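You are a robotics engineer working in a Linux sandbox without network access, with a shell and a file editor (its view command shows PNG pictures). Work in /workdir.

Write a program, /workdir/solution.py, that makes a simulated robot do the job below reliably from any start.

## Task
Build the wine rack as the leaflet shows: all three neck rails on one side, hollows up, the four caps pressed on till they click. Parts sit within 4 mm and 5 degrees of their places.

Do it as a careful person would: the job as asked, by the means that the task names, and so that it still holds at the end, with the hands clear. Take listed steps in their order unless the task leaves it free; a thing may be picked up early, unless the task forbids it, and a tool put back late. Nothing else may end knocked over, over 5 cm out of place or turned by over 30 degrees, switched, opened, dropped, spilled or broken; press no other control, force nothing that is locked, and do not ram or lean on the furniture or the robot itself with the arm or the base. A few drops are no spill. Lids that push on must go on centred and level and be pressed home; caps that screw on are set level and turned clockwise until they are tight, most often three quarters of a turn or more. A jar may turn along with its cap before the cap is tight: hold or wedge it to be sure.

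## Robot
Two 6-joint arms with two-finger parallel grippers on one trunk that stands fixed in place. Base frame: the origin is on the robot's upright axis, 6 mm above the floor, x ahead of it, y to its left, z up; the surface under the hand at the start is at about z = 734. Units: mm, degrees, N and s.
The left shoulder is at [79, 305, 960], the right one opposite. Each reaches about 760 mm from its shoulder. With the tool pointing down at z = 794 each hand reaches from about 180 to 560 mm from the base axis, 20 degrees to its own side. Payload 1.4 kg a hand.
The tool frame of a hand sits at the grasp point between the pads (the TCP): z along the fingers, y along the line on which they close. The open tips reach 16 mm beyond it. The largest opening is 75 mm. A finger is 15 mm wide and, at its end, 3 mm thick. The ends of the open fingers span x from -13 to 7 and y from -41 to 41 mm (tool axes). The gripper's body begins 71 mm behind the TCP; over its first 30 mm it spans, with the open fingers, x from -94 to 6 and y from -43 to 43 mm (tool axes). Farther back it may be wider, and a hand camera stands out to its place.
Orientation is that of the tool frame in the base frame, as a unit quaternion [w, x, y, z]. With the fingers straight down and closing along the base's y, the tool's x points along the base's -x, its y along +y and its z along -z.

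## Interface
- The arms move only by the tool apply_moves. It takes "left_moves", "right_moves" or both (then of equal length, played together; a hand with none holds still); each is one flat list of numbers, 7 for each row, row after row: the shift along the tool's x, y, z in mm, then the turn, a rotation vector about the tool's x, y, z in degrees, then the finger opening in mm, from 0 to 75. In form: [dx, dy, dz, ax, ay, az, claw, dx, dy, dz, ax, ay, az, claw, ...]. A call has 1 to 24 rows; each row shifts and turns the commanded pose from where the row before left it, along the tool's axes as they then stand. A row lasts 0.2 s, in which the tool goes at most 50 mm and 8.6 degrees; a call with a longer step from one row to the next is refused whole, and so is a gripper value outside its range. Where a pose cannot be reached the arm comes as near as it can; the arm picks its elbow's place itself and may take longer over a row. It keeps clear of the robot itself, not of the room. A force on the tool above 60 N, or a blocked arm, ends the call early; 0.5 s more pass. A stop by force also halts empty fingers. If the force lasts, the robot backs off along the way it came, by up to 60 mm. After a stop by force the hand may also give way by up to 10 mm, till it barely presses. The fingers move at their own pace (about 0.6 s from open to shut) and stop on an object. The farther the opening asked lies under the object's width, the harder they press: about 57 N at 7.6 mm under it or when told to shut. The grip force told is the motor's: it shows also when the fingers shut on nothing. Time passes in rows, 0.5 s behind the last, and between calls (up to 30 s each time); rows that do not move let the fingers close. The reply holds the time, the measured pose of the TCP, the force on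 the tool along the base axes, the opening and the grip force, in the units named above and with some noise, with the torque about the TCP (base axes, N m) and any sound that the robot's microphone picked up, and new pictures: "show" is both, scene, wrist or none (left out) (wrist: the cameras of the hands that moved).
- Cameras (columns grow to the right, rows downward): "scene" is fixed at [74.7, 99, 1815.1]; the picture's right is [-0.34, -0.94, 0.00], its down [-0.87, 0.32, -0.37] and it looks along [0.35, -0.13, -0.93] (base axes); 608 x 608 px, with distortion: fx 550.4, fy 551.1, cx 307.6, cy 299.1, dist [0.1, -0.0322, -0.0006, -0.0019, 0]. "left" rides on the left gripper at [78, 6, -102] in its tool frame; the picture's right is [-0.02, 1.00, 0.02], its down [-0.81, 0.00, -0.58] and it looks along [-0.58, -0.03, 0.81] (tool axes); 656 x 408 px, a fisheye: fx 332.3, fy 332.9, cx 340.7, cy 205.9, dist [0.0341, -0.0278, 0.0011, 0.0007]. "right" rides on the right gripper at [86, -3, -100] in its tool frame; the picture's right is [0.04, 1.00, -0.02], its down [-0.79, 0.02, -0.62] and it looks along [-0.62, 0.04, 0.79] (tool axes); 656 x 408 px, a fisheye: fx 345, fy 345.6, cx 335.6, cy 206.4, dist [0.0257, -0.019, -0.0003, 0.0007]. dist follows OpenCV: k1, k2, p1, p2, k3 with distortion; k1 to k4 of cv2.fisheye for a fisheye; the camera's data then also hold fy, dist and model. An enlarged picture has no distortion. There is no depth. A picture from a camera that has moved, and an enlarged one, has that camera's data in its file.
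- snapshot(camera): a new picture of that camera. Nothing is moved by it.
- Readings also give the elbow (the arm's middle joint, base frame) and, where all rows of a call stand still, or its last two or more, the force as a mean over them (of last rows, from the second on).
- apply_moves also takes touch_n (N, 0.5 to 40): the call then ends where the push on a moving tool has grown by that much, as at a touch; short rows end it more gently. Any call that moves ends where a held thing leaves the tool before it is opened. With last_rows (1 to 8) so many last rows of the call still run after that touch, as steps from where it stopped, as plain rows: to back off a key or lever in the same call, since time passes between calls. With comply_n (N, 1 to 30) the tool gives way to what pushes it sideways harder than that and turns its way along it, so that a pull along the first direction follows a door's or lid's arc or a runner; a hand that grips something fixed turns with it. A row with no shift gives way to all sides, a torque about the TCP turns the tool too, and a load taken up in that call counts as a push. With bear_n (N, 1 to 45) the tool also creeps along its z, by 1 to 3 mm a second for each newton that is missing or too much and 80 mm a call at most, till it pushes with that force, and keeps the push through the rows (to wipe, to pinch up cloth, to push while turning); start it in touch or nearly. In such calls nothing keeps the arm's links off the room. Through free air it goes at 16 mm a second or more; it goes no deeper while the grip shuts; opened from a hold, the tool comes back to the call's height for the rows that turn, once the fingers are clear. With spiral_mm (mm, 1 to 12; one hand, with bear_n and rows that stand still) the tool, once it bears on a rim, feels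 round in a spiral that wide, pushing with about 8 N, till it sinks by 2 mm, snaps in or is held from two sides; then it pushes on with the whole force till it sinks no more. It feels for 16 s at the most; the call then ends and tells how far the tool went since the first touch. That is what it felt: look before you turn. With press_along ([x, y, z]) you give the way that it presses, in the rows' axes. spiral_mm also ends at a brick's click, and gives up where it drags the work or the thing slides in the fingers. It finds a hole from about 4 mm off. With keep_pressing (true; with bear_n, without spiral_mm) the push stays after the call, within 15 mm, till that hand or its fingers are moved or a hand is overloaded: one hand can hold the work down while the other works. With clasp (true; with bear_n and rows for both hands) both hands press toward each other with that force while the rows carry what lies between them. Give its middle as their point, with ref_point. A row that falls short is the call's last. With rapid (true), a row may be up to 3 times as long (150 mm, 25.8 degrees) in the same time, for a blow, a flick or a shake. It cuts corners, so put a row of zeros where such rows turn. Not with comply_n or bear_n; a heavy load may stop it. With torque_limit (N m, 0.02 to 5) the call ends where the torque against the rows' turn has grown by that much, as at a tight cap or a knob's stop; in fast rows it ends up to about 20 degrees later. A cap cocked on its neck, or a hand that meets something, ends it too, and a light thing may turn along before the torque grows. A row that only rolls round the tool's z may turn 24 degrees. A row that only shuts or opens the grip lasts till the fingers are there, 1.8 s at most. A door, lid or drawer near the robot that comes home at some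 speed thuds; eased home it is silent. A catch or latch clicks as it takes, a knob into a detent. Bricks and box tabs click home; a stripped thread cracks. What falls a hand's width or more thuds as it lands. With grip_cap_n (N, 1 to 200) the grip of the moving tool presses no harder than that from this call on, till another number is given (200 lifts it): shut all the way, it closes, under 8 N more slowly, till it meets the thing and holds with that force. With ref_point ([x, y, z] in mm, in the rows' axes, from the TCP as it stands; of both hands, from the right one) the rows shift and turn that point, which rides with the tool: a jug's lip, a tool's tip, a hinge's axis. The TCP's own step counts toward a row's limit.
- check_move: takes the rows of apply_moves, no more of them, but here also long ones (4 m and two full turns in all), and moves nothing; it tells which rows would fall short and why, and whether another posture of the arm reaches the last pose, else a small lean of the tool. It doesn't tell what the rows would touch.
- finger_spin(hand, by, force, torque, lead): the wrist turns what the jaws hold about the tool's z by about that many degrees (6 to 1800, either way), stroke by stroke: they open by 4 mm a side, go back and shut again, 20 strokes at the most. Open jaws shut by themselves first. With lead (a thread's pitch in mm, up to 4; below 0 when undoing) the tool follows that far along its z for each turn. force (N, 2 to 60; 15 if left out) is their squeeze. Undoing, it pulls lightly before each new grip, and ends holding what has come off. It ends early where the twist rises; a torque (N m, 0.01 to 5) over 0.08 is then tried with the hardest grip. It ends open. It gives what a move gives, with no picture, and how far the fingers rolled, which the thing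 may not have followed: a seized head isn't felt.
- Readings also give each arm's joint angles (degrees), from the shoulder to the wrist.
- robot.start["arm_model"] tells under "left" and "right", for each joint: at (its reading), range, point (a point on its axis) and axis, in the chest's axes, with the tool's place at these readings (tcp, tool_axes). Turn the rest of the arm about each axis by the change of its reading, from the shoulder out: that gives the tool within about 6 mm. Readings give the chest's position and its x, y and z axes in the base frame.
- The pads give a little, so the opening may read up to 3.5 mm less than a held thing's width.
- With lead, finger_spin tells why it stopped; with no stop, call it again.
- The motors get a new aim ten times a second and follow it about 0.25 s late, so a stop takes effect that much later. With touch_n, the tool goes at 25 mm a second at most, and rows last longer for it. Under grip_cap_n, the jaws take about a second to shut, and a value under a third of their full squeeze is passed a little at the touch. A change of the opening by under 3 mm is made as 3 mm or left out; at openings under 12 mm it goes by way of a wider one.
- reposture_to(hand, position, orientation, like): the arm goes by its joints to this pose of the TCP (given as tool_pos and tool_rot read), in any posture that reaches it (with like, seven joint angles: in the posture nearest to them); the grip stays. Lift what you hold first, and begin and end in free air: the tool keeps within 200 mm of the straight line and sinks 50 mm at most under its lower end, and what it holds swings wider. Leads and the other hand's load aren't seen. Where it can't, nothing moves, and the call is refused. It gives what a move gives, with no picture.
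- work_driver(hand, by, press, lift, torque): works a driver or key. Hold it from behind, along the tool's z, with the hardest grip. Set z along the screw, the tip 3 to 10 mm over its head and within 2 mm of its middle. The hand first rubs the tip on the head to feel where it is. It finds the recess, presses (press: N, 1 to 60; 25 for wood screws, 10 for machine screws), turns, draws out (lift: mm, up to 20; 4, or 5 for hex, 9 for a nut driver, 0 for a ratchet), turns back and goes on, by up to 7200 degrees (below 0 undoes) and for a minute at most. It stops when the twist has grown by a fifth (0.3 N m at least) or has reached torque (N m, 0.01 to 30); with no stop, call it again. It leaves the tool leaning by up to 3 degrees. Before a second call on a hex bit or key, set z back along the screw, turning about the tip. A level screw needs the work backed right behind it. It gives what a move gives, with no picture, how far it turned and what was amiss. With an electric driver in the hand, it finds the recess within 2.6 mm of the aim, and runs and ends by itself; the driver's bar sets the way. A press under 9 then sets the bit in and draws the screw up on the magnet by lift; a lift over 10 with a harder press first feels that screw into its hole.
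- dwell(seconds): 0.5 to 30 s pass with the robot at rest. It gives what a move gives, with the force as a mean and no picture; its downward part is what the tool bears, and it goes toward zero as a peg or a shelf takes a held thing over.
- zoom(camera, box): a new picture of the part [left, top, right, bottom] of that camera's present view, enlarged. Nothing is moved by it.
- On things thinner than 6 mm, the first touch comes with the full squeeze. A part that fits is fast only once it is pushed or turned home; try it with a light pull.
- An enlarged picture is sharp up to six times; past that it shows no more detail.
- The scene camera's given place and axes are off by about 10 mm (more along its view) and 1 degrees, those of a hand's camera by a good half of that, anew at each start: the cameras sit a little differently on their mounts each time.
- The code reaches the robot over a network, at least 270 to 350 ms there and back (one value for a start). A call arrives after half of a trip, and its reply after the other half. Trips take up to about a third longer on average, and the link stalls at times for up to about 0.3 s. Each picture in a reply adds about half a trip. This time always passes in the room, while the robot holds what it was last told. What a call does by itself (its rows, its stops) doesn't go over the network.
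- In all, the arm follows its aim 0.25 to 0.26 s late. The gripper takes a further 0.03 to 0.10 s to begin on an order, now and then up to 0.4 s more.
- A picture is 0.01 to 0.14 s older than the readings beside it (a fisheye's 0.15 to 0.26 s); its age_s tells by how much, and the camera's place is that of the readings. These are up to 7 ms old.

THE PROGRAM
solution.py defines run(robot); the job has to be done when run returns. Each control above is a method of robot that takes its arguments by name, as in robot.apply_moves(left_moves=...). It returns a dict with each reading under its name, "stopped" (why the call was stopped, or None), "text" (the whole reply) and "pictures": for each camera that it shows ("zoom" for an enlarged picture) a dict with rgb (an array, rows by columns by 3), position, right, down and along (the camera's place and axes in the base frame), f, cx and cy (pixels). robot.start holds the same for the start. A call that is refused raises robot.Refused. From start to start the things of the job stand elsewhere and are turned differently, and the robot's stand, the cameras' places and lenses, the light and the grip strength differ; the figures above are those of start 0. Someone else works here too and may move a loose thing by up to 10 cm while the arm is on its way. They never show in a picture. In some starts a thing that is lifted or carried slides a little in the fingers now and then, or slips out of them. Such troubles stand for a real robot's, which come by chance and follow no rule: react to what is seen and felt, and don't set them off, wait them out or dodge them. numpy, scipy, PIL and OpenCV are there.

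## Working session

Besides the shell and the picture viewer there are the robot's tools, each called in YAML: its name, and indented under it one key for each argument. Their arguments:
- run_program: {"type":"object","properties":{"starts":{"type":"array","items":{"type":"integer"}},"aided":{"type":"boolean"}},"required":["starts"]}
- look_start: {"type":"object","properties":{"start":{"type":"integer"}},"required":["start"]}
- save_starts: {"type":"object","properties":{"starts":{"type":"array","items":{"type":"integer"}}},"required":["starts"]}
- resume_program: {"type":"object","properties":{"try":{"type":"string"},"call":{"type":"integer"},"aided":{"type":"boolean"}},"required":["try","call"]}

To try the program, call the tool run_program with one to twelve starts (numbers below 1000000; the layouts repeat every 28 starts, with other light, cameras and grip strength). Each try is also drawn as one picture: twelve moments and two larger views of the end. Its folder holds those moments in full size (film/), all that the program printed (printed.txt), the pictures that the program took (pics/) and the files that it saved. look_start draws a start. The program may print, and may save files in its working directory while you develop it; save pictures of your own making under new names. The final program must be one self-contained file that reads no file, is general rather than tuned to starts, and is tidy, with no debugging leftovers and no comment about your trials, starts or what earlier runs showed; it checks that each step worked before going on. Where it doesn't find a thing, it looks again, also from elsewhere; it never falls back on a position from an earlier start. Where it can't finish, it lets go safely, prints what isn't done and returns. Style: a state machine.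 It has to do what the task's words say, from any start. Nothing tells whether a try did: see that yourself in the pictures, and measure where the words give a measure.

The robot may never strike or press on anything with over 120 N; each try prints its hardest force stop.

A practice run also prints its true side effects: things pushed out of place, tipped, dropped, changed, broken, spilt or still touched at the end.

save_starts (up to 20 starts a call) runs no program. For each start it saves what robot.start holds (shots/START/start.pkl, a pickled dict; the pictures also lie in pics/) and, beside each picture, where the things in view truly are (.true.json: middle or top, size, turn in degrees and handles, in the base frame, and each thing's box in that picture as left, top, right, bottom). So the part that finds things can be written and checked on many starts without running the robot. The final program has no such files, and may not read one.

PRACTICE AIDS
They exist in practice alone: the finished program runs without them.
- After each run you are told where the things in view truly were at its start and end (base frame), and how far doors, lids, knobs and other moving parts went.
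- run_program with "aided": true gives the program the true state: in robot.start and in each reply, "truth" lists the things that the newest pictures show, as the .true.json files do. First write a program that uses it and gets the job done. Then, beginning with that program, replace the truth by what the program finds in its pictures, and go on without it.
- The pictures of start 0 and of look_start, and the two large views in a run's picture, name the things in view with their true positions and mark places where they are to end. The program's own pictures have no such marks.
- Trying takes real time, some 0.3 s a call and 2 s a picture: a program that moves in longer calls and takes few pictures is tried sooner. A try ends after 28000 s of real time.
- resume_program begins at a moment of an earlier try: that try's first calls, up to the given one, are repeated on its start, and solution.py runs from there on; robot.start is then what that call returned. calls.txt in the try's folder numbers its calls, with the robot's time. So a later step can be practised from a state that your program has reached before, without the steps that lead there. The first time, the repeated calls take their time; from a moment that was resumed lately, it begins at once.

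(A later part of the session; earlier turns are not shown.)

```bash
cd /workdir; cat src/60_plan.py
```

```text
# ---------------------------------------------------------------- planning

HOVER = 11.     # between a held part and what it is about to meet
DETOUR = 16.    # the cost of putting a part down and taking it anew
NEVER = 1e3     # the cost of what can't be done
RAKE = 45.      # how far a part that no grip reaches is drawn over the table

# How each kind is held: the height of the pinch on the part, the part's width there,
# how far from the fingertips the pinch lies, and the height at which the pinched sides end.
HOLDS = {**dict.fromkeys(RAILS, (20, 22, 13, 34)), **dict.fromkeys(UPRIGHTS, (92, 12, 13, 126)),
         'side tie': (7, 22, 6, 12), 'cap': (9, 26, 7, 19), 'base': (48, 12, 13, 74),
         **{kind: (top - 5 if SHAPES[kind].rolls else top / 2, width, 6, top)
            for kind in FALLEN for _, width, top in [SHAPES[kind].size]}}
BY_PEG = {**dict.fromkeys(UPRIGHTS, 145), 'base': 55}   # kinds held by a peg, and the headroom that they need
PARKED = {'left': tool_pose(178, 399, 1000, 40), 'right': tool_pose(110, -445, 1000, -70)}


def opening_for(kind, scale):
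    return HOLDS[kind][1] * scale + 16


def lean_of(grip):
    return np.degrees(np.abs(np.arcsin(grip[..., 2, 1])))


def backed_off(tools, distance, upward):
    """Tool poses this far up, or back along the fingers; leaning fingers go back more steeply."""
    return shift(z=distance) @ tools if upward else tools @ shift(0, distance * tools[..., 2, 1] / 2, -distance)


def grips_for(kind, scale, awkward=False):
    """Poses of the tool in a part's frame, and what each costs. Awkward ones serve only to fetch it."""
    height, width, depth, top = HOLDS[kind] * np.array([scale, scale, 1, scale])
    tilts, leans, places = np.arange(-35, 41, 5), [0], [0, -45, 45] if kind in BARS else [0]
    length, from_top = SHAPES[kind].size[0], kind in FALLEN and proper(kind) in ROUND
    if kind in BY_PEG:
        tilts = np.arange(-35, 61, 5)
    elif from_top:
        tilts, places = (-45, -40, -35, 45, 50, 55), [-length / 8]
    elif awkward:
        tilts, leans = np.arange(-45, 51, 5), np.arange(-40, 41, 8 if kind in RAILS else 4)
        places = [0] if kind == 'cap' else (length / 2 - 35) * np.array([0, -1, 1])
    tilt, lean, along = grid(tilts, leans, places)
    height = height - 7 * (kind in RAILS) * (np.abs(along) == 45)     # under a hollow
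    grips = (shift(along * scale, 0, height) @ turn('x', lean) @ tool_pose(0, 0, 0, 180 * from_top * (tilt > 0), tilt)
             @ shift(.36 * depth - .5, 0, depth - FINGER[0, 0]))
    tip = carry(grips, finger_corners(1, 0)[0, :2])[..., 2].min(1)
    slope = np.tan(np.radians(np.abs(lean)))
    lift = np.maximum(0, np.maximum(2.5, 1 + (width / 2 + 5) * slope) - tip)
    grips = shift(0, -lift * np.sign(lean) * slope, lift) @ grips
    cost = ((tilt - 10) / 30) ** 2 + np.abs(lean) / 2 + np.abs(along) / 20
    pinches = tip + lift + width / 2 * slope < top - 4
    return grips[pinches], cost[pinches]


def hooks_for(kind, scale):
    """Poses of the shut fingers behind a part, in its frame, from which they draw it along y."""
    _, width, _, top = np.multiply(HOLDS[kind], scale)
    tilt, lean, yaw = grid(np.arange(-40, 41, 10), (30, 40, 50), (0, 180))
    return (shift(0, -width / 2 - lean / 3, top - 7 + np.abs(tilt) / 14) @ turn('x', -lean)
            @ tool_pose(0, 0, 0, yaw, tilt) @ shift(z=-FINGER[0, 0]))


def squared(kind, grip):
    """The grip as it becomes when the closing pads have pushed the part square between them."""
    across = unit(grip[:3, 1] * (kind in ROUND, 1, 0))
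    grip = grip.copy()
    grip[:3, :3] = Rotation.align_vectors(across, grip[:3, 1])[0].as_matrix() @ grip[:3, :3]
    return shift(*-(grip[:3, 3] @ across) * across) @ grip


def turns_of(kind):
    """The turns about its upright axis that leave a part, or a peg of the base, the same to the fingers."""
    return turn('z', np.arange(0, 360, 180 if proper(kind) in BARS else 20 if kind in KIT else 360))


def hand_balls(gap, mount):
    """Balls that fill the fingers, the gripper and the camera: x, y, z and radius in the tool frame."""
    balls = [(x, y, -86, 17) for x in (-78, -55, -32, -10) for y in (-28, 0, 28)]
    balls += [(-44, 0, z, 33) for z in (-115, -140, -166)]
    balls += [(*carry(mount, (0, 0, -10)), 21), (45, 0, -125, 16), (10, 0, -125, 16)]
    for z in (14.5, 9, 2, -6, -15, -26, -39, -56):
        front, rear, thick = (np.interp(-z, -FINGER[:, 0], FINGER[:, k]) for k in (1, 2, 3))
        balls += [(x, sign * (gap + thick) / 2, z, thick / 2)
                  for x in np.linspace(front - thick / 3, rear + thick / 2, 3 + (z < -10)) for sign in (-1, 1)]
    return np.array(balls)


def part_balls(kind, scale):
    """Balls that fill a part, in its own frame."""
    size = SHAPES[kind].size * scale
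    radius = min(size) / 2
    x, y, z = grid(*(np.linspace(radius, length - radius, round(length / 20)) - length / 2 for length in size))
    return np.c_[x, y, z + size[2] / 2, np.full(len(x), max(radius, 11))]


@dataclass
class Errand:
    """One hand takes a part to its seat, or to a spot on the table on the way there."""
    cost: float
    side: str
    part: Part
    grip: np.ndarray    # the tool in the part's frame
    turn: np.ndarray    # the part in the frame of the seat or the spot
    seat: Seat
    spot: np.ndarray = None
    raking: bool = False
    misses: int = 0

    def __lt__(self, other):
        return self.cost < other.cost


@dataclass
class Slide:
    """Both hands slide the base through the poses of a sweep, once the blockers are out of its way."""
    sweep: np.ndarray
    blockers: list
    grips: dict


class Planner:
    """Finds grips, spots and ways that the arms can reach without touching anything."""

    def __init__(self, world, room, steps):
        self.world, self.room, self.steps = world, room, steps
        self.seats, self.slide = sum(steps, []), None

    def body(self, side, q, gap):
        """The middles and radii of balls that fill an arm at the postures q: as it truly is, and as it reads."""
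        balls = {6: hand_balls(gap, self.world.mount(side)), **ARM_BALLS}
        points = [np.concatenate([carry(links[k], np.array(own)[:, :3]) for k, own in balls.items()], 1)
                  for links in (self.world.links(side, q), links_at(side, q))]
        return np.array(points), np.concatenate(list(balls.values()))[:, 3]

    @staticmethod
    def apart(one, other):
        """The gap between two arms' bodies, judged by their large balls and their fingertips."""
        (a, r), (b, s) = ((points[..., (radii > 15) | (radii < 2), :], radii[(radii > 15) | (radii < 2)])
                          for points, radii in (one, other))
        squares = (a ** 2).sum(3)[..., None] + (b ** 2).sum(3)[..., None, :] - 2 * a @ np.swapaxes(b, 2, 3)
        return (np.sqrt(squares) - r[:, None] - s).min((0, 2, 3))

    def clearance(self, side, postures, gap, things, held=None, readings=PARKED):
        """For each posture: the least room round the arm. Fingertips may come close to the table."""
        world, room, other = self.world, self.room, OTHER[side]
        other = self.body(other, joints_for(other, readings[other])[None], 40)
        load = part_balls(held.kind, world.scale) if held else np.zeros((0, 4))
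        hold = inv(world.grip(held)) if held else np.eye(4)

        def from_trunk(points, radii):
            pedestals = np.min([pedestal.distance(points) for pedestal in PEDESTALS], 0) + NEVER * (radii > 40)
            return np.minimum(SHELF.distance(points - SHELF_PLACE), pedestals)

        def least_room(q):
            (points, as_read), radii = body = self.body(side, q, gap)
            allowed = np.minimum((from_trunk(as_read, radii) - radii).min(1) - 13, self.apart(body, other) - 22)
            points = np.concatenate([points, carry(world.links(side, q)[6] @ hold, load[:, :3])], 1)
            radii, height = np.r_[radii, load[:, 3]], points[..., 2] - world.table
            distance = np.min([world.distance(points, things), from_trunk(points, radii), on_map(room.wall, points),
                               height + 12 * (radii < 4), np.maximum(on_map(room.holder, points), height - 35),
                               on_map(room.tall, points) + np.minimum(.2 * height, 25)], 0)
            return np.minimum((distance - radii).min(1), allowed)

        return in_batches(least_room, postures, 400)

    def strain(self, side, tools, lift):
        """The joints at each tool pose and on the way up or back from it, and the cost of nearing their limits."""
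        q = self.world.joints(side, backed_off(tools[..., None, :, :], np.array([0, .3, 1]) * (lift or 50), lift))
        room = joint_room(q).min(-1)
        _, _, elbow, _, sway, roll = np.moveaxis(q[..., 0, :], -1, 0)
        cost = np.square([np.maximum(0, 14 - room) / 8, np.maximum(0, 48 - elbow) / 8, sway / 40, roll / 120]).sum(0)
        return q, np.where(room > 2, cost, NEVER)

    def access(self, side, kind, poses, grips, things, lift=None, margin=2):
        """For each pose of a part and each grip: the cost of getting there, and the part's best turn."""
        turns = turns_of(kind)
        q, cost = self.strain(side, poses[:, None, None] @ turns @ grips[:, None], lift or BY_PEG.get(kind))
        reached = cost < NEVER
        room = self.clearance(side, q[reached].reshape(-1, 6), opening_for(kind, self.world.scale), things)
        room = room.reshape(-1, 3).min(1)
        cost[reached] += np.where(room > margin, (np.maximum(0, 14 - room) / 6) ** 2, NEVER)
        return cost.min(2), turns[cost.argmin(2)]

    def seat_pose(self, seat):
        """Where a seat is, or will be once the base has been slid."""
        base = self.slide.sweep[-1] if self.slide else self.world.pose(self.world.parts[0])
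        return base @ scaled(seat.anchor, self.world.scale)

    def seat_lift(self, seat):
        return seat.depth * self.world.scale + HOVER

    def rack(self, seats):
        """The things that will fill these seats."""
        return [(seat.kind, self.seat_pose(seat)) for seat in seats]

    def open_seats(self):
        """The empty seats of the first step that isn't done."""
        return next(filter(None, ([seat for seat in step if not seat.part] for step in self.steps)), [])

    def surroundings(self, seat):
        """What will stand about when the step of this seat begins."""
        if seat in self.open_seats() and not self.slide:
            return self.world.resting()
        earlier = itertools.takewhile(lambda step: seat not in step, self.steps)
        return self.rack([Seat('base', np.eye(4), 0), *itertools.chain(*earlier)])

    def placing(self, side, seat, grips, ghosts=()):
        poses, things = self.seat_pose(seat)[None], self.surroundings(seat) + list(ghosts)
        cost, turns = self.access(side, seat.kind, poses, grips, things, self.seat_lift(seat))
        return cost[0], turns[0]

    def picking(self, side, part, grips, things):
        """The cost of each grip on a part. Once the part has given trouble, other and roomier grips get a chance."""
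        pose = self.world.pose(part)[None]
        cost, turns = self.access(side, part.kind, pose, grips, things, margin=2 + 2 * (part.troubles % 4))
        return cost[0] + self.world.random.uniform(0, 3 * part.troubles, len(grips)), turns[0]

    def direct(self, parts, seats):
        """For each of these like seats of one step, and each part: the best errand straight from one to the other."""
        grips, price = grips_for(seats[0].kind, self.world.scale)
        things, errands = self.surroundings(seats[0]) + self.rack(seats), {}
        for side in SIDES:
            places = {seat: self.placing(side, seat, grips) for seat in seats}
            for part in parts:
                pick, starts = self.picking(side, part, grips, things)
                for seat, (place, ends) in places.items():
                    cost = pick + place + price
                    i = cost.argmin()
                    errands.setdefault((seat, part), []).append(
                        Errand(cost[i], side, part, starts[i] @ grips[i], ends[i] @ inv(starts[i]), seat))
        return [[min(errands[seat, part]) for part in parts] for seat in seats]

    def room_for(self, part, poses):
        """How much room a part would have on the table in each of these poses."""
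        world = self.world
        things = world.resting(but=part) + self.rack(seat for seat in self.seats if not seat.part)
        things += [('base', pose) for pose in (self.slide.sweep if self.slide else ())]
        points = carry(poses, part_balls(part.kind, world.scale)[:, :3])
        return np.min([world.distance(points, things), on_map(self.room.rim, points) + 5]
                      + [on_map(values, points) - 10 for values in (self.room.holder, self.room.tall)], 0).min(1)

    def spots(self, part):
        """Poses on the table that are free for a part, with a cost for being cramped."""
        x, y, yaw = self.world.random.uniform((200, -480, 0), (600, 620, 180), (8000, 3)).T
        poses = shift(x, y, self.world.table) @ turn('z', yaw)
        room = self.room_for(part, poses)
        some = np.flatnonzero(room > 26)[:120 if part.kind in ROUND else 500]
        return poses[some], np.maximum(0, 50 - room[some]) / 10

    def raking(self, part, seat):
        """The roomiest errand that draws a part a little way over the table; None if there is none."""
        world, errands = self.world, []
        pose, hooks = world.pose(part), hooks_for(part.kind, world.scale)
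        for side, way in itertools.product(SIDES, turns_of(part.kind)):
            spot = pose @ way @ shift(0, RAKE) @ inv(way)
            q, cost = self.strain(side, np.array([pose, spot]) @ way @ hooks[:, None], None)
            for i in np.flatnonzero((cost.max(1) < NEVER) & (self.room_for(part, spot[None]) > 8)):
                room = self.clearance(side, q[i].reshape(-1, 6), 0, world.resting(but=part)).min()
                if room > 2:
                    errands.append(Errand(NEVER / 2 + cost[i].sum() - room, side, part, way @ hooks[i], np.eye(4),
                                          seat, spot, raking=True))
        return min(errands, default=None)

    def holds(self, side, part, things):
        """The best few grips by which a hand can fetch a part, with their costs."""
        if part.holder != 'table':
            return [(0, self.world.grip(part))] * (part.holder == side)
        grips, price = grips_for(part.kind, self.world.scale, awkward=True)
        pick, starts = self.picking(side, part, grips, things)
        return [(pick[i] + price[i], starts[i] @ grips[i]) for i in np.argsort(pick + price)[:6] if pick[i] < NEVER]

    def detour(self, part, seat):
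        """The best errand to a spot that brings a part nearer to going into its seat; None if there is none."""
        kind, things, held = part.kind, self.world.resting(but=part), part.holder != 'table'
        holds = {side: self.holds(side, part, things) for side in SIDES}
        if not any(holds.values()):
            hemmed_in = seat not in self.open_seats() and any(self.holds(side, part, []) for side in SIDES)
            return None if hemmed_in or kind in BY_PEG else self.raking(part, seat)
        (spots, cramped), (grips, price) = self.spots(part), grips_for(seat.kind, self.world.scale)
        onward, errands = np.full(len(spots), NEVER / (1 + (held or kind in FALLEN))), []
        for side in SIDES:      # the cost of going on from each spot: to the seat, or with a hand that has no hold yet
            place = price + self.placing(side, seat, grips)[0]
            fit = np.argsort(place)[:3]
            for extra, about in [(0, self.surroundings(seat))] + [(DETOUR, [])] * (not holds[side]):
                pick = self.access(side, seat.kind, spots, grips[fit], things + about)[0]
                onward = np.minimum(onward, (pick + place[fit]).min(1) + extra)
        becomes, stance = kind, np.eye(4)
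        if kind in FALLEN:
            becomes, stance = SHAPES[kind].before, scaled(SHAPES[kind].righted, self.world.scale)
        for side in SIDES if len(spots) else ():
            for cost, grip in holds[side]:
                put, ends = self.access(side, becomes, spots, stance[None] @ (grip if held else squared(kind, grip)), things)
                total = cost + put[:, 0] + cramped + onward
                i = total.argmin()
                errands.append(Errand(total[i], side, part, grip, ends[i, 0] @ stance, seat, spots[i]))
        return min((errand for errand in errands if errand.cost < NEVER), default=None)

    def clear_away(self, part):
        return self.detour(part, next(seat for seat in self.seats if seat.kind == proper(part.kind) and not seat.part))

    def share_out(self):
        """Allots the loose parts to the empty seats, those near the rack to the early ones. Gives the direct errands."""
        world, errands = self.world, []
        for kind in KIT:
            parts = [part for part in world.parts[1:] if part.holder == 'table' and part.kind == kind]
            steps = filter(None, ([seat for seat in step if seat.kind == kind and not seat.part] for step in self.steps))
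            table = [row for seats in steps for row in self.direct(parts, seats)]
            if parts and table:
                cost = [[min(errand.cost, DETOUR) + norm((world.pose(errand.part) - self.seat_pose(errand.seat))[:2, 3])
                         / (100 + errand.seat.anchor[2, 3]) for errand in row] for row in table]
                errands += [table[i][j] for i, j in zip(*linear_sum_assignment(cost))]
        return errands

    def next_errand(self):
        """What to do next; None if nothing can be done. Detours come early, as the growing rack blocks them."""
        errands, seats = self.share_out(), self.open_seats()
        ready = [errand for errand in errands if errand.seat in seats and errand.cost <= DETOUR]
        for errand in errands:
            if errand.cost > DETOUR and (not ready if errand.seat in seats else errand.part.detours < 3):
                detour = self.detour(errand.part, errand.seat)
                if detour and detour < errand:
                    return detour

        def hemmed_in(errand):
            grips, others = grips_for(errand.seat.kind, self.world.scale)[0], self.rack(set(seats) - {errand.seat})
            return self.placing(errand.side, errand.seat, grips, others)[0].min()

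        possible = ready or [errand for errand in errands if errand.seat in seats and errand.cost < NEVER]
        return max(possible, key=hemmed_in, default=None)

    def stand_cost(self, bases):
        """How hard the top seats are to reach for each pose of the base, with a little for changing hands."""
        cost, steps, scale = np.zeros(len(bases)), self.steps, self.world.scale
        for k, seat in ((k, seat) for k in (-2, -3, -1) for seat in steps[k]):
            grips, price = grips_for(seat.kind, self.world.scale)
            tools = (scaled(seat.anchor, scale) @ turns_of(seat.kind)[:, None] @ grips).reshape(-1, 4, 4)
            costs, below = [], [(lower.kind, scaled(lower.anchor, scale)) for lower in sum(steps[:k], [])]
            for side in SIDES:
                balls = hand_balls(40, self.world.mount(side))
                room = self.world.distance(carry(tools, balls[:, :3]), below)
                fit = np.flatnonzero((room - balls[:, 3]).min(1) > 5)
                fit = fit[np.resize(grips[:, 0, 2] > .15, len(tools))[fit] | (seat.kind in BARS)][::-2]
                extra = np.resize(price, len(tools))[fit] + ((side == 'left') != (seat.kind in RAILS))
                costs.append(in_batches(
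                    lambda some: (self.strain(side, some[:, None] @ tools[fit], self.seat_lift(seat))[1] + extra).min(1),
                    bases[cost < NEVER], 100))
            cost[cost < NEVER] += np.min(costs, 0)
        return cost

    def plan_slide(self):
        """Settles where the base should stand to have all seats in reach, and how to get it there."""
        world, room, start = self.world, self.room, self.world.pose(self.world.parts[0])
        plan = np.transpose(grid(np.linspace(-.5, .5, 7), np.linspace(-.5, .5, 5), [0])) * SHAPES['base'].size

        def sweeps_of(moves):
            x, y, yaw = np.moveaxis(np.linspace(0, moves, 7, axis=1), 2, 0)
            return shift(x, y) @ start @ turn('z', yaw)

        def effort(moves):
            points = carry(sweeps_of(moves)[:, 1:], plan * world.scale)
            free = np.minimum(on_map(room.holder, points), on_map(room.tall, points)).min(2) > np.linspace(6, 25, 6)
            overhang = np.maximum(0, -on_map(room.rim, points[:, -1]).min(1))
            possible = free.all(1) & (overhang < 35) & (points[:, -1, :, 0].min(1) > 195)
            return np.where(possible, 4 + overhang / 8 + norm(moves * (.01, .01, .04)), NEVER)

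        def in_the_way(part, sweeps):
            """Which sweeps would meet a part, or leave no room for the fingers beside one that is needed last."""
            points = carry(inv(sweeps[:, 1:]) @ world.pose(part), part_balls(part.kind, world.scale)[:, :3])
            gaps = SHAPES['base'].solids[0].distance(points / world.scale).min(2)
            return (gaps.min(1) < 21) | (gaps[:, -1] < 40) & (part.kind in ('side tie', 'cap'))

        moves = world.random.uniform((290, -100, -50), (470, 330, 50), (16000, 3)) - (*start[:2, 3], 0)
        cost = in_batches(effort, moves, 1000)
        moves[0] = cost[0] = 0
        sweeps, cost = sweeps_of(moves[cost < NEVER][:1500]), cost[cost < NEVER][:1500]
        met = np.array([in_the_way(part, sweeps) for part in world.parts[1:]])
        cost += 3 * met.sum(0) + self.stand_cost(sweeps[:, -1])
        for i in itertools.takewhile(lambda i: cost[i] < NEVER, np.argsort(cost)[:40]):
            blockers = list(itertools.compress(world.parts[1:], met[:, i]))
            things = [(part.kind, world.pose(part)) for part in world.parts[1:] if part not in blockers]
            self.slide = Slide(sweeps[i], blockers, self.two_hands(sweeps[i, ::2], things)) if i else None
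            if (not i or self.slide.grips) and all(map(self.clear_away, blockers)):
                return
        self.slide = None

    def two_hands(self, sweep, things):
        """For each hand a grip on a peg of the base that serves all along the sweep; None if there is none."""
        grips, price = (values[7::2] for values in grips_for('base', self.world.scale))
        pegs = shift(*np.transpose(CORNERS) * self.world.scale)
        grips = (pegs[:, None, None] @ turns_of('base')[:, None] @ grips).reshape(-1, 4, 4)
        options = []
        for side in SIDES:
            q, cost = self.strain(side, sweep @ grips[:, None], BY_PEG['base'])
            cost = cost.max(1) + np.resize(price, len(cost))
            for i, pose in enumerate(sweep):
                fit = np.flatnonzero(cost < NEVER)
                cost[fit] += NEVER * (self.clearance(side, q[fit, i, 0], 40, things + [('base', pose)]) < 10)
            options.append([(cost[i], grips[i], self.body(side, q[i, :, ::2].reshape(-1, 6), 40))
                            for i in np.flatnonzero(cost < NEVER)])
        for left, right in sorted(itertools.product(*options), key=lambda pair: pair[0][0] + pair[1][0])[:3000]:
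            if self.apart(left[2], right[2]).min() > 30:
                return {'left': left[1], 'right': right[1]}
        return None

    def lookout(self, target):
        """A hand, and a roomy pose for it from which its camera sees this point."""
        world, options = self.world, []
        yaw, tilt, aside, distance = world.random.uniform((-180, -15, -80, 130), (180, 60, 80, 330), (600, 4)).T
        poses = tool_pose(*target, yaw, tilt) @ shift(0, aside, -distance)
        for side in SIDES:
            q = world.joints(side, poses)
            fit = np.flatnonzero(joint_room(q) > 8)
            for i, room in zip(fit, self.clearance(side, q[fit], 75, world.resting())):
                if room > 25:
                    options.append((distance[i] + abs(tilt[i]) - 2 * min(room, 60) + world.random.uniform(0, 100), side, i))
        for _, side, i in sorted(options):
            if not world.hidden((poses[i] @ world.mount(side))[:3, 3], target[None])[0]:
                return side, poses[i]
        raise Trouble('there is no place to look from')

    def way(self, side, goal, gap, held=None):
        """Postures between which the joints can go straight, from here to a pose of the tool."""
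        world, things = self.world, self.world.resting()
        ends = np.array([world.hand(side), goal])
        steps = shift(z=np.arange(0, 250, 30))[:, None]
        aside = shift(*world.random.uniform((-90, -90, 0), (90, 90, 70), (40, 3)).T)[:, None]
        raised = world.joints(side, np.r_[steps @ ends, ends @ inv(steps[1:4]), aside @ ends])
        if not np.isfinite(raised[0]).all():
            raise Trouble('a pose is out of reach')
        radius, z, tilt, share, roll = world.random.uniform((150, 830, 0, -.2, -.3), (500, 1150, 60, 1.2, 1.3), (150, 5)).T
        extra = joints_for(side, tool_pose(FOOT[side][0] + radius, FOOT[side][1], z, 0, tilt))
        extra[:, [0, 5]] = raised[0, 0, [0, 5]] + np.c_[share, roll] * (raised[0, 1] - raised[0, 0])[[0, 5]]
        nodes = np.r_[raised.reshape(-1, 6)[2:], extra]
        nodes = np.r_[raised[0], nodes[joint_room(nodes) > 1]]
        tight = np.minimum(self.clearance(side, raised[0], gap, things, held, world.readings) - 1.5, 6)
        if tight[1] < -6:
            raise Trouble('there is no room for the arm')

        def free(q):
            away = np.maximum(0, norm((q[:, None] - raised[0]) * JOINT_TRAVEL) - 90)
            needed = np.minimum((tight + .15 * away).min(1), 20)
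            return self.clearance(side, q, gap, things, held, world.readings) > needed

        nodes = nodes[free(nodes) | (np.arange(len(nodes)) < 2)]
        lengths = norm((nodes[:, None] - nodes) * JOINT_TRAVEL) + 30
        checked = set()
        for _ in range(2000):
            before = dijkstra(lengths, indices=1, return_predecessors=True)[1]
            if before[0] < 0:
                break
            path = [0]
            while path[-1] != 1:
                path.append(before[path[-1]])
            for i, j in set(zip(path, path[1:])) - checked:
                checked.add((i, j))
                if not free(np.linspace(nodes[i], nodes[j], int(lengths[i, j] / 12) + 1)[1:-1]).all():
                    lengths[i, j] = lengths[j, i] = np.inf
            if np.isfinite(lengths[path[:-1], path[1:]]).all():
                return nodes[path]
        raise Trouble('there is no clear way for the arm')
```

```bash
cd /workdir; cat src/80_job.py
```

```text
# ---------------------------------------------------------------- the job

# Poses from which the left hand overlooks the table: x, y, z, yaw, tilt.
SURVEY = [(260, 330, 985, 0, 0), (250, 360, 985, 60, 0), (350, 350, 980, 70, 0), (400, 340, 970, 0, 3),
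          (420, 150, 980, -25, 12), (280, 130, 985, -20, 0), (340, 150, 980, -90, 0), (300, 340, 980, -80, 0)]
LOOKOUTS = {side: [tool_pose(*np.multiply(pose, (1, sign, 1, sign, 1))) for pose in SURVEY]
            for side, sign in SIDES.items()}
MAX_SURVEYS = 3
MAX_TROUBLES = 12       # since the last part went in
HARDEST_PRESS, LONGEST_LAG = 48, 95
NUDGES = (.8, 3.5, -2)  # of the aim at a peg after so many misses: toward the camera, which tells depth least well


class Job:
    """The state machine. Each state is a method that does its step, checks it and gives the next state."""

    def __init__(self, robot):
        self.world = World({side: read_pose(robot.start, side) for side in SIDES})
        self.arms = Arms(robot, self.world)
        self.steps = leaflet()
        self.seats = sum(self.steps, [])
        self.planner = self.base = self.errand = None
        self.last_seen, self.troubles = None, 0
        self.sorted = self.planned = self.rack_astray = False

    def run(self, state):
        while state:
            try:
                state = state()
            except (Trouble, ValueError, self.arms.robot.Refused) as trouble:
                print(f'Trouble: {trouble}.')
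                self.troubles += 1
                if not self.planner:
                    state = self.survey if self.troubles < MAX_SURVEYS else self.report
                elif self.troubles < MAX_TROUBLES + 4:
                    state = self.recover
                else:
                    state = self.give_up if self.troubles < MAX_TROUBLES + 8 else self.report

    # ------------------------------------------------------------ helpers

    def view(self, side):
        view = self.arms.view(side)
        self.world.prepare(view)
        return view

    def look(self, side, part):
        """Takes a picture and fits the world to it. Tells whether the part shows where it should."""
        view = self.view(side)
        rack_in_view = self.world.agreement(view)[self.base][0] > 150
        share, *rack = self.world.track(view, [part, self.base] if rack_in_view else [part])
        if rack_in_view:
            self.rack_astray = rack[0] < .5
        return share > (.45 if part.holder == side else .55)

    def overlook(self, target):
        """Takes an empty hand to where it sees this point. Tells which hand."""
        side, pose = self.planner.lookout(target)
        self.park(OTHER[side])
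        self.travel(side, pose)
        self.arms.set_fingers(75, side)
        return side

    def confirm(self, side, part):
        """Tells whether a part shows where it should, from here or else from another place."""
        top = carry(self.world.pose(part), (0, 0, SHAPES[part.kind].size[2] * self.world.scale + 2))
        return self.look(side, part) or self.look(self.overlook(top), part)

    def travel(self, side, goal, held=None):
        self.arms.follow(side, self.planner.way(side, goal, self.arms.gap(side), held))

    def park(self, side):
        if miss(self.world.readings[side], PARKED[side]) > 20:
            self.travel(side, self.world.hand_frame(side, PARKED[side])[0])

    def reach_for(self, side, part, grip, shut=False):
        """Brings the hand before a part. Tells whether that is still there."""
        if shut:
            self.park(side)     # it may still straddle a peg
        self.arms.set_fingers(0 if shut else opening_for(part.kind, self.world.scale), side)
        self.travel(side, backed_off(self.world.pose(part) @ grip, 50, part.kind in BY_PEG))
        return self.look(side, part)

    def straddle(self, side, part, grip):
        """Brings the fingers to either side of a part. Leaning ones close in early, to stay off the table."""
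        def before(distance):
            return backed_off(self.world.pose(part) @ grip, distance, part.kind in BY_PEG or distance < 10)

        arms, lean = self.arms, lean_of(grip)
        arms.steer(side, before(50), 4)
        arms.steer(side, before(36), 2)
        if (lean > 1 or part.kind == 'cap') and not self.look(side, part):
            raise Trouble(f'the {part.kind} does not show between the fingers')
        if lean > 1:
            arms.steer(side, before(30), 1.5)
            arms.steer(side, before(17), 2)
        arms.steer(side, before(5), 2)
        if lean > 1:
            _, width, _, top = np.multiply(HOLDS[part.kind], self.world.scale)
            arms.set_fingers(min(arms.opening[side], width + 4 + top * lean / 100), side)
        arms.steer(side, before(0))

    def goal(self):
        """The pose in which the errand leaves its part."""
        errand = self.errand
        return (self.planner.seat_pose(errand.seat) if errand.spot is None else errand.spot) @ errand.turn

    def over_goal(self, height):
        """The pose of the hand that holds the part so high over its goal."""
        return shift(z=height) @ self.goal() @ self.world.grip(self.errand.part)

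    def height(self):
        return self.world.pose(self.errand.part)[2, 3] - self.goal()[2, 3]

    def holding(self):
        return self.arms.gap(self.errand.side) > .7 * HOLDS[self.errand.part.kind][1]

    def lose(self, part):
        """Lets go of a part that is not where it should be, and forgets its place."""
        self.arms.set_fingers(opening_for(part.kind, self.world.scale), self.errand.side)
        self.last_seen, self.planned = self.world.pose(part)[:2, 3], False
        self.world.parts.remove(part)
        self.troubles += 1
        return self.choose

    # ------------------------------------------------------------ states

    def survey(self):
        """Pictures the table from above with each hand in turn; after a failure, from somewhat other places."""
        arms, views = self.arms, []
        world = self.world = arms.world = World(self.world.readings)
        arms.swing('right', PARKED['right'])
        for side, sign in SIDES.items():
            for pose in LOOKOUTS[side]:
                arms.swing(side, shift(*self.troubles * np.array([8, -12 * sign, -12])) @ pose)
                views.append(arms.view(side))
            for pose in (LOOKOUTS[side][0], PARKED[side]):
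                arms.swing(side, pose)
        readings = dict(world.readings)
        calibrate_cameras(world, views)
        self.base = find_base(world, views)
        if not self.base:
            raise Trouble('the base does not show')
        self.planner = Planner(world, find_parts(world, views), self.steps)
        for view in views:
            world.observe(view)
        for side in SIDES:
            world.moved(side, readings[side])
        return self.choose

    def plan(self):
        if not self.sorted:
            sort_uprights(self.world)
        if not any(seat.part for seat in self.seats):
            self.planner.plan_slide()
        self.sorted = self.planned = True
        return self.choose

    def choose(self):
        planner, self.errand = self.planner, None
        if not planner.open_seats() or self.troubles >= MAX_TROUBLES:
            return self.finish
        if self.rack_astray:
            return self.find_rack
        if lacking(self.world, KIT):
            return self.search
        urgent = [part for part in self.world.parts if part.kind in FALLEN]
        if not urgent and not self.planned:
            return self.plan
        urgent += planner.slide.blockers if planner.slide else []
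        if not urgent and planner.slide:
            return self.slide_base
        self.errand = planner.clear_away(urgent[0]) if urgent else planner.next_errand()
        if not self.errand:
            raise Trouble('no part can be brought to its place')
        return self.reach

    def slide_base(self):
        arms, world, base, slide = self.arms, self.world, self.base, self.planner.slide
        self.park('right')
        for side in SIDES:
            if not self.reach_for(side, base, slide.grips[side]) or miss(world.pose(base), slide.sweep[0]) > 25:
                raise Trouble('the base is not where it was')
            self.straddle(side, base, slide.grips[side])
        arms.set_fingers(0, *SIDES)
        if min(map(arms.gap, SIDES)) < PEG_RADIUS:
            raise Trouble('the fingers missed a peg of the base')
        poses = np.array(between(world.pose(base), flat(slide.sweep[-1], world.table), 8))
        arms.send({side: arms.reading_at(side, poses @ slide.grips[side]) for side in SIDES})
        arms.relax(*SIDES)
        arms.set_fingers(opening_for('base', world.scale), *SIDES)
        world.lay(base, poses[-1], 6 * ON_TABLE)
        self.planner.slide = None
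        for side in SIDES:
            arms.move(side, shift(z=50) @ world.hand(side))
            self.look(side, base)
        self.park('right')
        return self.choose

    def reach(self):
        side, part = self.errand.side, self.errand.part
        planned = self.world.pose(part)
        self.park(OTHER[side])
        shows = self.reach_for(side, part, self.errand.grip, self.errand.raking)
        if not shows or norm((self.world.pose(part) - planned)[:3, 3]) > 12:
            return self.lose(part)
        return self.choose if self.rack_astray else self.rake if self.errand.raking else self.grasp

    def rake(self):
        side, part, hook = self.errand.side, self.errand.part, self.errand.grip
        self.straddle(side, part, hook)
        self.arms.move(side, self.goal() @ hook, 4)
        self.world.lay(part, self.goal(), 6 * ON_TABLE)
        return self.withdraw

    def grasp(self):
        arms, world, side, part, grip = self.arms, self.world, self.errand.side, self.errand.part, self.errand.grip
        self.straddle(side, part, grip)
        arms.set_fingers(0, side)
        if not self.holding():
            raise Trouble(f'the fingers missed the {part.kind}')
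        down = world.hand(side)
        world.attach(part, side, inv(squared(part.kind, inv(world.pose(part)) @ down)))
        world.loosen(part, np.array([1, .3, 1, .5, 1, .5]) + lean_of(grip) / 10, down)
        arms.move(side, shift(z=HOVER) @ down, 6)
        if not self.look(side, part):
            arms.move(side, down, 3)
            return self.lose(part)
        if part.kind in BY_PEG:
            arms.move(side, shift(z=40) @ down, 6)
        return self.carry

    def carry(self):
        errand, planner = self.errand, self.planner
        self.travel(errand.side, self.over_goal(planner.seat_lift(errand.seat) if errand.spot is None else HOVER), errand.part)
        shows = self.look(errand.side, errand.part)
        if errand.spot is not None:
            return self.set_down
        if not shows or self.rack_astray:
            raise Trouble(f'the {errand.part.kind} or the rack does not show where it should')
        return self.insert

    def set_down(self):
        for height in (6, 3, -1.5):
            self.arms.move(self.errand.side, self.over_goal(height), 3)
        return self.stand_up if self.errand.part.kind in FALLEN else self.release

    def stand_up(self):
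        """Lets go of a part that had fallen over. A bar settles as the finger is drawn from under it."""
        arms, world, side, part = self.arms, self.world, self.errand.side, self.errand.part
        shape = SHAPES[part.kind]
        arms.move(side, self.over_goal(-4), 3)
        world.lay(part, flat(world.pose(part) @ scaled(shape.pose, world.scale), world.table), 4 * ON_TABLE)
        part.kind = shape.before
        arms.set_fingers(arms.gap(side) + 12, side)
        arms.move(side, shift(*-24 * unit(world.hand(side)[:2, 2])) @ world.hand(side), 3)
        return self.withdraw

    def insert(self):
        arms, world, side, part, seat = self.arms, self.world, self.errand.side, self.errand.part, self.errand.seat
        top = seat.depth * world.scale
        arms.steer(side, self.over_goal(top + 7), 3)
        arms.steer(side, self.over_goal(top + 3), 1.5)
        if not self.look(side, part) or self.rack_astray:
            raise Trouble(f'the {seat.kind} does not show over its place')
        nudge = shift(*NUDGES[self.errand.misses % len(NUDGES)] * unit(world.hand(side)[:2, 0]))
        arms.steer(side, nudge @ self.over_goal(top + 2))
        lag, arms.clicked = inv(world.readings[side]) @ arms.command[side], False
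        for height in np.linspace(top - 7, -2, round(top / 12) + (seat.kind != 'cap')):
            goal = arms.reading_at(side, nudge @ self.over_goal(height)) @ lag
            arms.send({side: between(arms.command[side], goal, 3)})
            limit = min(height + 8, top - 3)
            if self.height() > limit and (arms.force(side)[2] > 7 or seat.kind == 'cap'):
                arms.relax(side)    # which lets a part slide off the peg's chamfer
                if self.height() > limit:
                    self.errand.misses += 1
                    raise Trouble(f'the {seat.kind} does not go on')
        return self.press if seat.kind == 'cap' else self.release

    def press(self):
        arms, side = self.arms, self.errand.side
        eased = shift(z=-np.clip(self.height(), 0, 3)) @ arms.command[side]
        for _ in range(16):
            if arms.clicked or arms.force(side)[2] > HARDEST_PRESS or arms.lag(side) > LONGEST_LAG or self.height() < -25:
                break
            arms.bear_down(side, 4)
        arms.send({side: between(arms.command[side], eased, 5)})
        if not arms.clicked:
            self.troubles += 1
            raise Trouble('the cap did not click')
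        return self.release

    def release(self):
        arms, world, side, part, seat = self.arms, self.world, self.errand.side, self.errand.part, self.errand.seat
        seated = self.errand.spot is None
        if seated and not arms.clicked:
            if not self.look(side, part) or miss(world.pose(part), self.goal()) > 11:
                raise Trouble(f'the {part.kind} is not in its place')
        arms.relax(side)
        arms.set_fingers(max(arms.gap(side) + 8, opening_for(part.kind, world.scale)), side)
        arms.clicked = False
        if seated:
            world.attach(part, self.base, seat.anchor @ self.errand.turn)
            world.loosen(part, (.3, .3, 1, .2, .2, .1))
            seat.part = part
        else:
            world.lay(part, flat(world.pose(part), world.table), 2 * ON_TABLE)
            if self.planner.slide and part in self.planner.slide.blockers:
                self.planner.slide.blockers.remove(part)
        return self.withdraw

    def withdraw(self):
        side, part, seated = self.errand.side, self.errand.part, self.errand.spot is None
        distance = 30 if part.kind in RAILS else 22
        self.arms.move(side, backed_off(self.world.hand(side), distance, seated or part.kind in BY_PEG))
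        if not self.confirm(side, part):
            self.errand.seat.part = None
            return self.lose(part)
        part.detours += not seated
        self.troubles = 0 if seated else self.troubles + (part.detours > 3)
        return self.choose

    def recover(self):
        """Stops all pushing. A part that is still held is tried again, and now and then put down to be taken anew."""
        arms, world, errand = self.arms, self.world, self.errand
        arms.relax(*SIDES)
        if not errand:
            for side in SIDES:
                if arms.opening[side] == 0:
                    arms.set_fingers(opening_for('base', world.scale), side)
                    self.rack_astray = True
            self.planned = False
            return self.choose
        side, part = errand.side, errand.part
        part.troubles += 1
        if arms.opening[side] > 0 and part.holder != side:
            return self.choose
        if part.holder != side or not self.holding():
            return self.lose(part)
        if arms.clicked:
            return self.release
        if errand.spot is None and norm((world.pose(part) - self.goal())[:2, 3]) < 15:
            for _ in range(3):
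                rise = self.planner.seat_lift(errand.seat) - self.height()
                if rise > 4:
                    arms.move(side, shift(z=rise) @ world.hand(side), 4)
        if not self.look(side, part) or self.rack_astray or part.troubles % 3 == 0 or self.troubles >= MAX_TROUBLES:
            self.errand = self.planner.detour(part, errand.seat) or errand
        return self.carry

    def find_rack(self):
        """Looks at the rack from new places till it has shown twice where it is thought to be."""
        world, base, sightings = self.world, self.base, 0
        for _ in range(6):
            before = world.pose(base)
            view = self.view(self.overlook(carry(before, (0, 0, BOARD + RAIL))))
            sightings = (sightings + 1) * (world.track(view, [base])[0] > .6)
            if sightings == 2:
                self.rack_astray = self.planned = False
                return self.choose
            if not sightings:
                empty = copy.copy(world)
                empty.parts = [part for part in world.parts[1:] if part.holder == 'table']
                pose = guess_base(empty, view)[1]
                world.lay(base, pose @ turn('z', 180 * (pose[:3, 0] @ before[:3, 0] < 0)), 8 * ON_TABLE)
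                if world.observe(view)[base][1] < .5:
                    world.lay(base, flat(before, world.table), 8 * ON_TABLE)
        raise Trouble('the rack is not to be seen')

    def search(self):
        """Looks for lacking parts wherever bare table hasn't shown yet, at first near where one was last seen."""
        world, room, views = self.world, self.planner.room, []
        points = np.dstack([MAP, np.full(MAP.shape[:2], world.table + 10)])
        likely = (room.rim > 0) & (room.tall > 0) & (MAP[..., 0] > 150) & (world.distance(points, world.resting()) > 10)
        for radius in np.geomspace(20, 300, 10):
            cover = cover_map(world, views, 4) if views else np.nan
            weight = likely * np.where(room.holder > 0, np.nan_to_num(cover, nan=.1), .02)
            if self.last_seen is not None:
                weight *= np.exp(-norm(MAP - self.last_seen) / radius)
            target = world.random.choice(points.reshape(-1, 3), p=weight.ravel() / weight.sum())
            try:
                views.append(self.view(self.overlook(target)))
            except Trouble:
                self.arms.relax(*SIDES)
                continue
            world.observe(views[-1])
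            if len(views) > 1:
                find_parts(world, views, room)
            if not lacking(world, KIT):
                return self.choose
        self.troubles += MAX_TROUBLES // 2
        raise Trouble('a part is not to be seen')

    def finish(self):
        for side in SIDES:
            self.park(side)
        return self.report

    def give_up(self):
        """Lowers whatever is still held till it rests on something, and lets go of it."""
        arms, world = self.arms, self.world
        arms.relax(*SIDES)
        for side in SIDES:
            if arms.opening[side] == 0:
                while arms.lag(side) < FREE_LAG and world.hand(side)[2, 3] > world.table + 18:
                    arms.move(side, shift(z=-6) @ world.hand(side))
                arms.set_fingers(arms.gap(side) + 16, side)
                arms.move(side, shift(z=60) @ world.hand(side))
        return self.finish

    def report(self):
        empty = Counter(seat.kind for seat in self.seats if not seat.part)
        print('Not fitted: ' + ', '.join(f'{n} x {kind}' for kind, n in empty.items()) if empty else 'The rack is built.')


def run(robot):
    job = Job(robot)
    job.run(job.survey)
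```

```bash
cd /workdir; cat src/70_arms.py; for r in runs/035_start*; do echo == $r; grep -E "TEST|DROP|CRASH" $r/printed.txt | cut -c1-100 | tr '\n' ';'; echo; done; sed -n 1,60p dev/rt.py
```

```text
# ---------------------------------------------------------------- driving the arms

JOINT_GIVE = np.array([.2, .21, .27, 3.5, 3.5, 3.5])    # degrees for each N m
FREE_LAG, BLOCKED_LAG = 7, 13       # how far a hand trails its command: in free air at most, held up at least


class Trouble(Exception):
    """A step did not go as planned."""


def miss(a, b):
    """How far two poses are apart: mm, with a degree counting as two."""
    return norm(untwist(inv(a) @ b) * (1, 1, 1, 2, 2, 2))


class Arms:
    """Sends rows to the robot, and keeps track of what each hand was told and what it reads."""

    def __init__(self, robot, world):
        self.robot, self.world, self.reply = robot, world, robot.start
        self.command = dict(world.readings)
        self.opening = {side: 75. for side in SIDES}
        self.clicked = False

    def gap(self, side):
        return self.reply[side + '_finger_gap']

    def force(self, side):
        return np.array(self.reply.get(side + '_mean force', self.reply[side + '_force']))

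    def lag(self, side):
        return miss(self.command[side], self.world.readings[side])

    def check_free(self, side):
        if self.lag(side) > BLOCKED_LAG:
            raise Trouble(f'something holds up the {side} hand')

    def send(self, paths, rest=2, **options):
        """Leads the command of each given hand through its poses, one to a row."""
        rows = {}
        for side, poses in paths.items():
            poses = [self.command[side], *poses]
            steps = [untwist(inv(a) @ b) for a, b in zip(poses, poses[1:])] + [np.zeros(6)] * rest
            rows[side] = np.c_[steps, np.full(len(steps), self.opening[side])]
            self.command[side] = poses[-1]
        for chunk in np.array_split(np.arange(len(steps)), -(-len(steps) // 24)):
            self.reply = self.robot.apply_moves(
                **{side + '_moves': rows[side][chunk].ravel().tolist() for side in rows}, **options)
            for side in SIDES:
                self.world.moved(side, read_pose(self.reply, side))
            self.clicked |= 'snap' in self.reply['text']
            why = self.reply['stopped'] or ('out of reach' in self.reply['text'] and 'a pose was out of reach')
            if why:
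                self.command.update({side: self.world.readings[side] for side in paths})
                raise Trouble(why)

    def reading_at(self, side, poses):
        """What a tool reads when it truly is at these poses."""
        q = self.world.joints(side, poses)
        if not np.isfinite(q).all():
            raise Trouble('a pose is out of reach')
        return links_at(side, q)[6]

    def follow(self, side, postures):
        """Takes the joints through these postures, halting briefly at each."""
        rows = []
        for a, b in zip(postures, postures[1:]):
            n = int(max(np.abs(b - a) @ JOINT_TRAVEL / 32, np.abs(b - a).sum() / 8)) + 2
            rows += [*np.linspace(a, b, n + 1)[1:], b]
        poses = links_at(side, np.array(rows))[6]
        if self.lag(side) > FREE_LAG:       # a stop has left the command elsewhere
            self.command[side] = self.world.readings[side]
        self.send({side: [*between(self.command[side], poses[0], 40), *poses[1:]]})
        self.check_free(side)

    def swing(self, side, reading):
        """Takes the joints straight to where the tool reads so, high over the table."""
        self.follow(side, joints_for(side, np.array([self.command[side], reading])))

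    def move(self, side, goal, step=10, share=1.):
        """Moves a hand's command by a share of what is left to the goal, in rows of this step."""
        left = untwist(inv(self.world.readings[side]) @ self.reading_at(side, goal))
        self.send({side: between(self.command[side], self.command[side] @ twist(share * left), step)})

    def steer(self, side, goal, tolerance=1.2):
        """Moves through free air again and again, as the joints' friction leaves each move a little off."""
        for share in (1, 1, .7, .7, .7):
            if miss(self.world.hand(side), goal) > tolerance:
                self.move(side, goal, share=share)
                self.check_free(side)

    def bear_down(self, side, newtons):
        """Adds to a hand's push, straight down: each joint is aimed ahead by as much as it will give."""
        links = self.world.links(side, joints_for(side, self.world.readings[side]))
        levers = (inv(adjoint(shift(*links[6][:3, 3]))) @ joint_screws(links))[2] / RAD / 1000
        aim = links_at(side, joints_for(side, self.command[side]) - JOINT_GIVE * levers * newtons)[6]
        self.send({side: between(self.command[side], aim, 3)}, rest=3)

    def relax(self, *sides):
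        """Tells the hands to stay where they are, so that they stop pushing."""
        for side in sides:
            self.send({side: between(self.command[side], self.world.readings[side], 5)})

    def set_fingers(self, opening, *sides):
        if any(abs(self.opening[side] - opening) > 1 for side in sides):
            self.opening.update(dict.fromkeys(sides, float(opening)))
            self.send({side: [] for side in sides}, rest=4)

    def view(self, side):
        """What the hand's camera shows, once the arm is at rest."""
        self.send({side: []}, show='wrist')
        return View(side, self.reply['pictures'][side], self.reply)
== runs/035_start199
TEST lower upright;DROP lower upright 40 55;
== runs/035_start206
TEST cap;DROP cap 60 -40;TEST side tie;DROP side tie 60 25;TEST lower upright;DROP lower upright 40 55;
== runs/035_start208
TEST lower upright;DROP lower upright 40 55;TEST bottle rail;DROP bottle rail 60 -40;TEST cap;DROP cap 60 40;
== runs/035_start211
TEST side tie;DROP side tie 60 -25;TEST lower upright;DROP lower upright 40 55;
== runs/035_start213
TEST cap;DROP cap 60 -40;
# tools for runs made with the debug tail
from tools import *
import glob,soldbg,sol
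from PIL import Image
np.set_printoptions(suppress=True,precision=2,linewidth=200,floatmode='maxprec')
def rec(run):
    st,R=pickle.load(open(f'/workdir/runs/{run}/rec.pkl','rb'));return {r[0]:r for r in R}
def ck(run,n):
    f=[f for f in sorted(glob.glob(f'/workdir/runs/{run}/ck*.pkl')) if int(f.split('/ck')[1][:4])<=n][-1]
    class U(pickle.Unpickler):
        def persistent_load(s,name): return getattr(sol,name)
    job=Job.__new__(Job);job.__dict__=U(open(f,'rb')).load()
    job.planner.room=Room.__new__(Room);job.planner.room.__dict__=pickle.loads(soldbg._zl.decompress(open(f'/workdir/runs/{run}/room.pkl','rb').read()))
    return job
def getview(run,R,n,off=0):
    r=R[n][3];side=list(r['pictures'])[0]
    fs=sorted(glob.glob(f'/workdir/runs/{run}/pics/*.png'),key=lambda f:int(f.split('/')[-1].split('_')[0]));ks=[k for k in R if R[k][3]['pictures']]
    f=fs[ks.index(n)-len(ks)];assert side in f
    return View(side,{**r['pictures'][side],'rgb':np.array(Image.open(f).convert('RGB'))},r)
def show(run,ns,z=1.2,cols=2,off=0):
    R=rec(run);ims=[]
    for n in ns:
        n,c=n if isinstance(n,tuple) else (n,n)
        w=ck(run,c).world;v=getview(run,R,n,off);w.readings[v.side]=v.reading;w.prepare(v);ims.append(draw(w,v,z))
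    mont(ims,'/workdir/v/a.png',cols,1,ns)
def raw(f):
    class U(pickle.Unpickler):
        def persistent_load(s,name): return getattr(sol,name)
    return U(open(f,'rb')).load()
def cks(run,state): return [(int(f.split('/ck')[1][:4]),f) for f in sorted(glob.glob(f'/workdir/runs/{run}/ck*_{state}.pkl'))]
def runs(p): return [r.split('/')[-1] for r in sorted(glob.glob(f'/workdir/runs/{p}*'))]
def drawf(w,v,z=1.5,box=None):
    o=w.outline(v);off,tr=v.edges_across(o.uv,o.direction,3);f=((np.abs(off)<1.3)&(tr>.2)).any(1)
    im=drawo(v.rgb,o.uv[f],o.direction[f],z)
    for u in o.uv[~f]: cv2.circle(im,tuple(((u+.5)*z).astype(int)),2,(255,0,0),-1)
    return im if box is None else np.ascontiguousarray(im[int(box[1]*z):int(box[3]*z),int(box[0]*z):int(box[2]*z)])
def refit(run,n,c=None):
    R=rec(run);j=ck(run,c or n-1);w=j.world;v=getview(run,R,n);w.moved(v.side,v.reading);w.prepare(v);w.loosen(j.base,ON_TABLE);w.observe(v);return w,v,j
def resurvey(run):
    st,R=pickle.load(open(f'/workdir/runs/{run}/rec.pkl','rb'));R={r[0]:r for r in R}
    w=World({s:read_pose(st,s) for s in SIDES});V=[getview(run,R,n) for n in R if n<=37 and R[n][3]['pictures']]
    calibrate_cameras(w,V);base=find_base(w,V)
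    if not base: return None,None,R
    room=find_parts(w,V)
    for v in V: w.observe(v)
    for s in SIDES: w.moved(s,read_pose(R[37][3],s))
    return w,room,R
def gauge(w,run):
    T,s=truth(int(run.split('start')[1]))
    P=np.array([places_of(w,k).mean(0) for k in (RAILS,('base',),UPRIGHTS)]);Q=np.array([np.mean([t[:2,3] for k,t in T if k in ks],0) for ks in (RAILS,('base',),UPRIGHTS)])
    p,q=(P-P.mean(0))@[1,1j],(Q-Q.mean(0))@[1,1j];a=np.degrees(np.angle((q*p.conj()).sum()))
    return np.r_[Q.mean(0)-P.mean(0),T[0][1][2,3]+.8-w.table,a]
```

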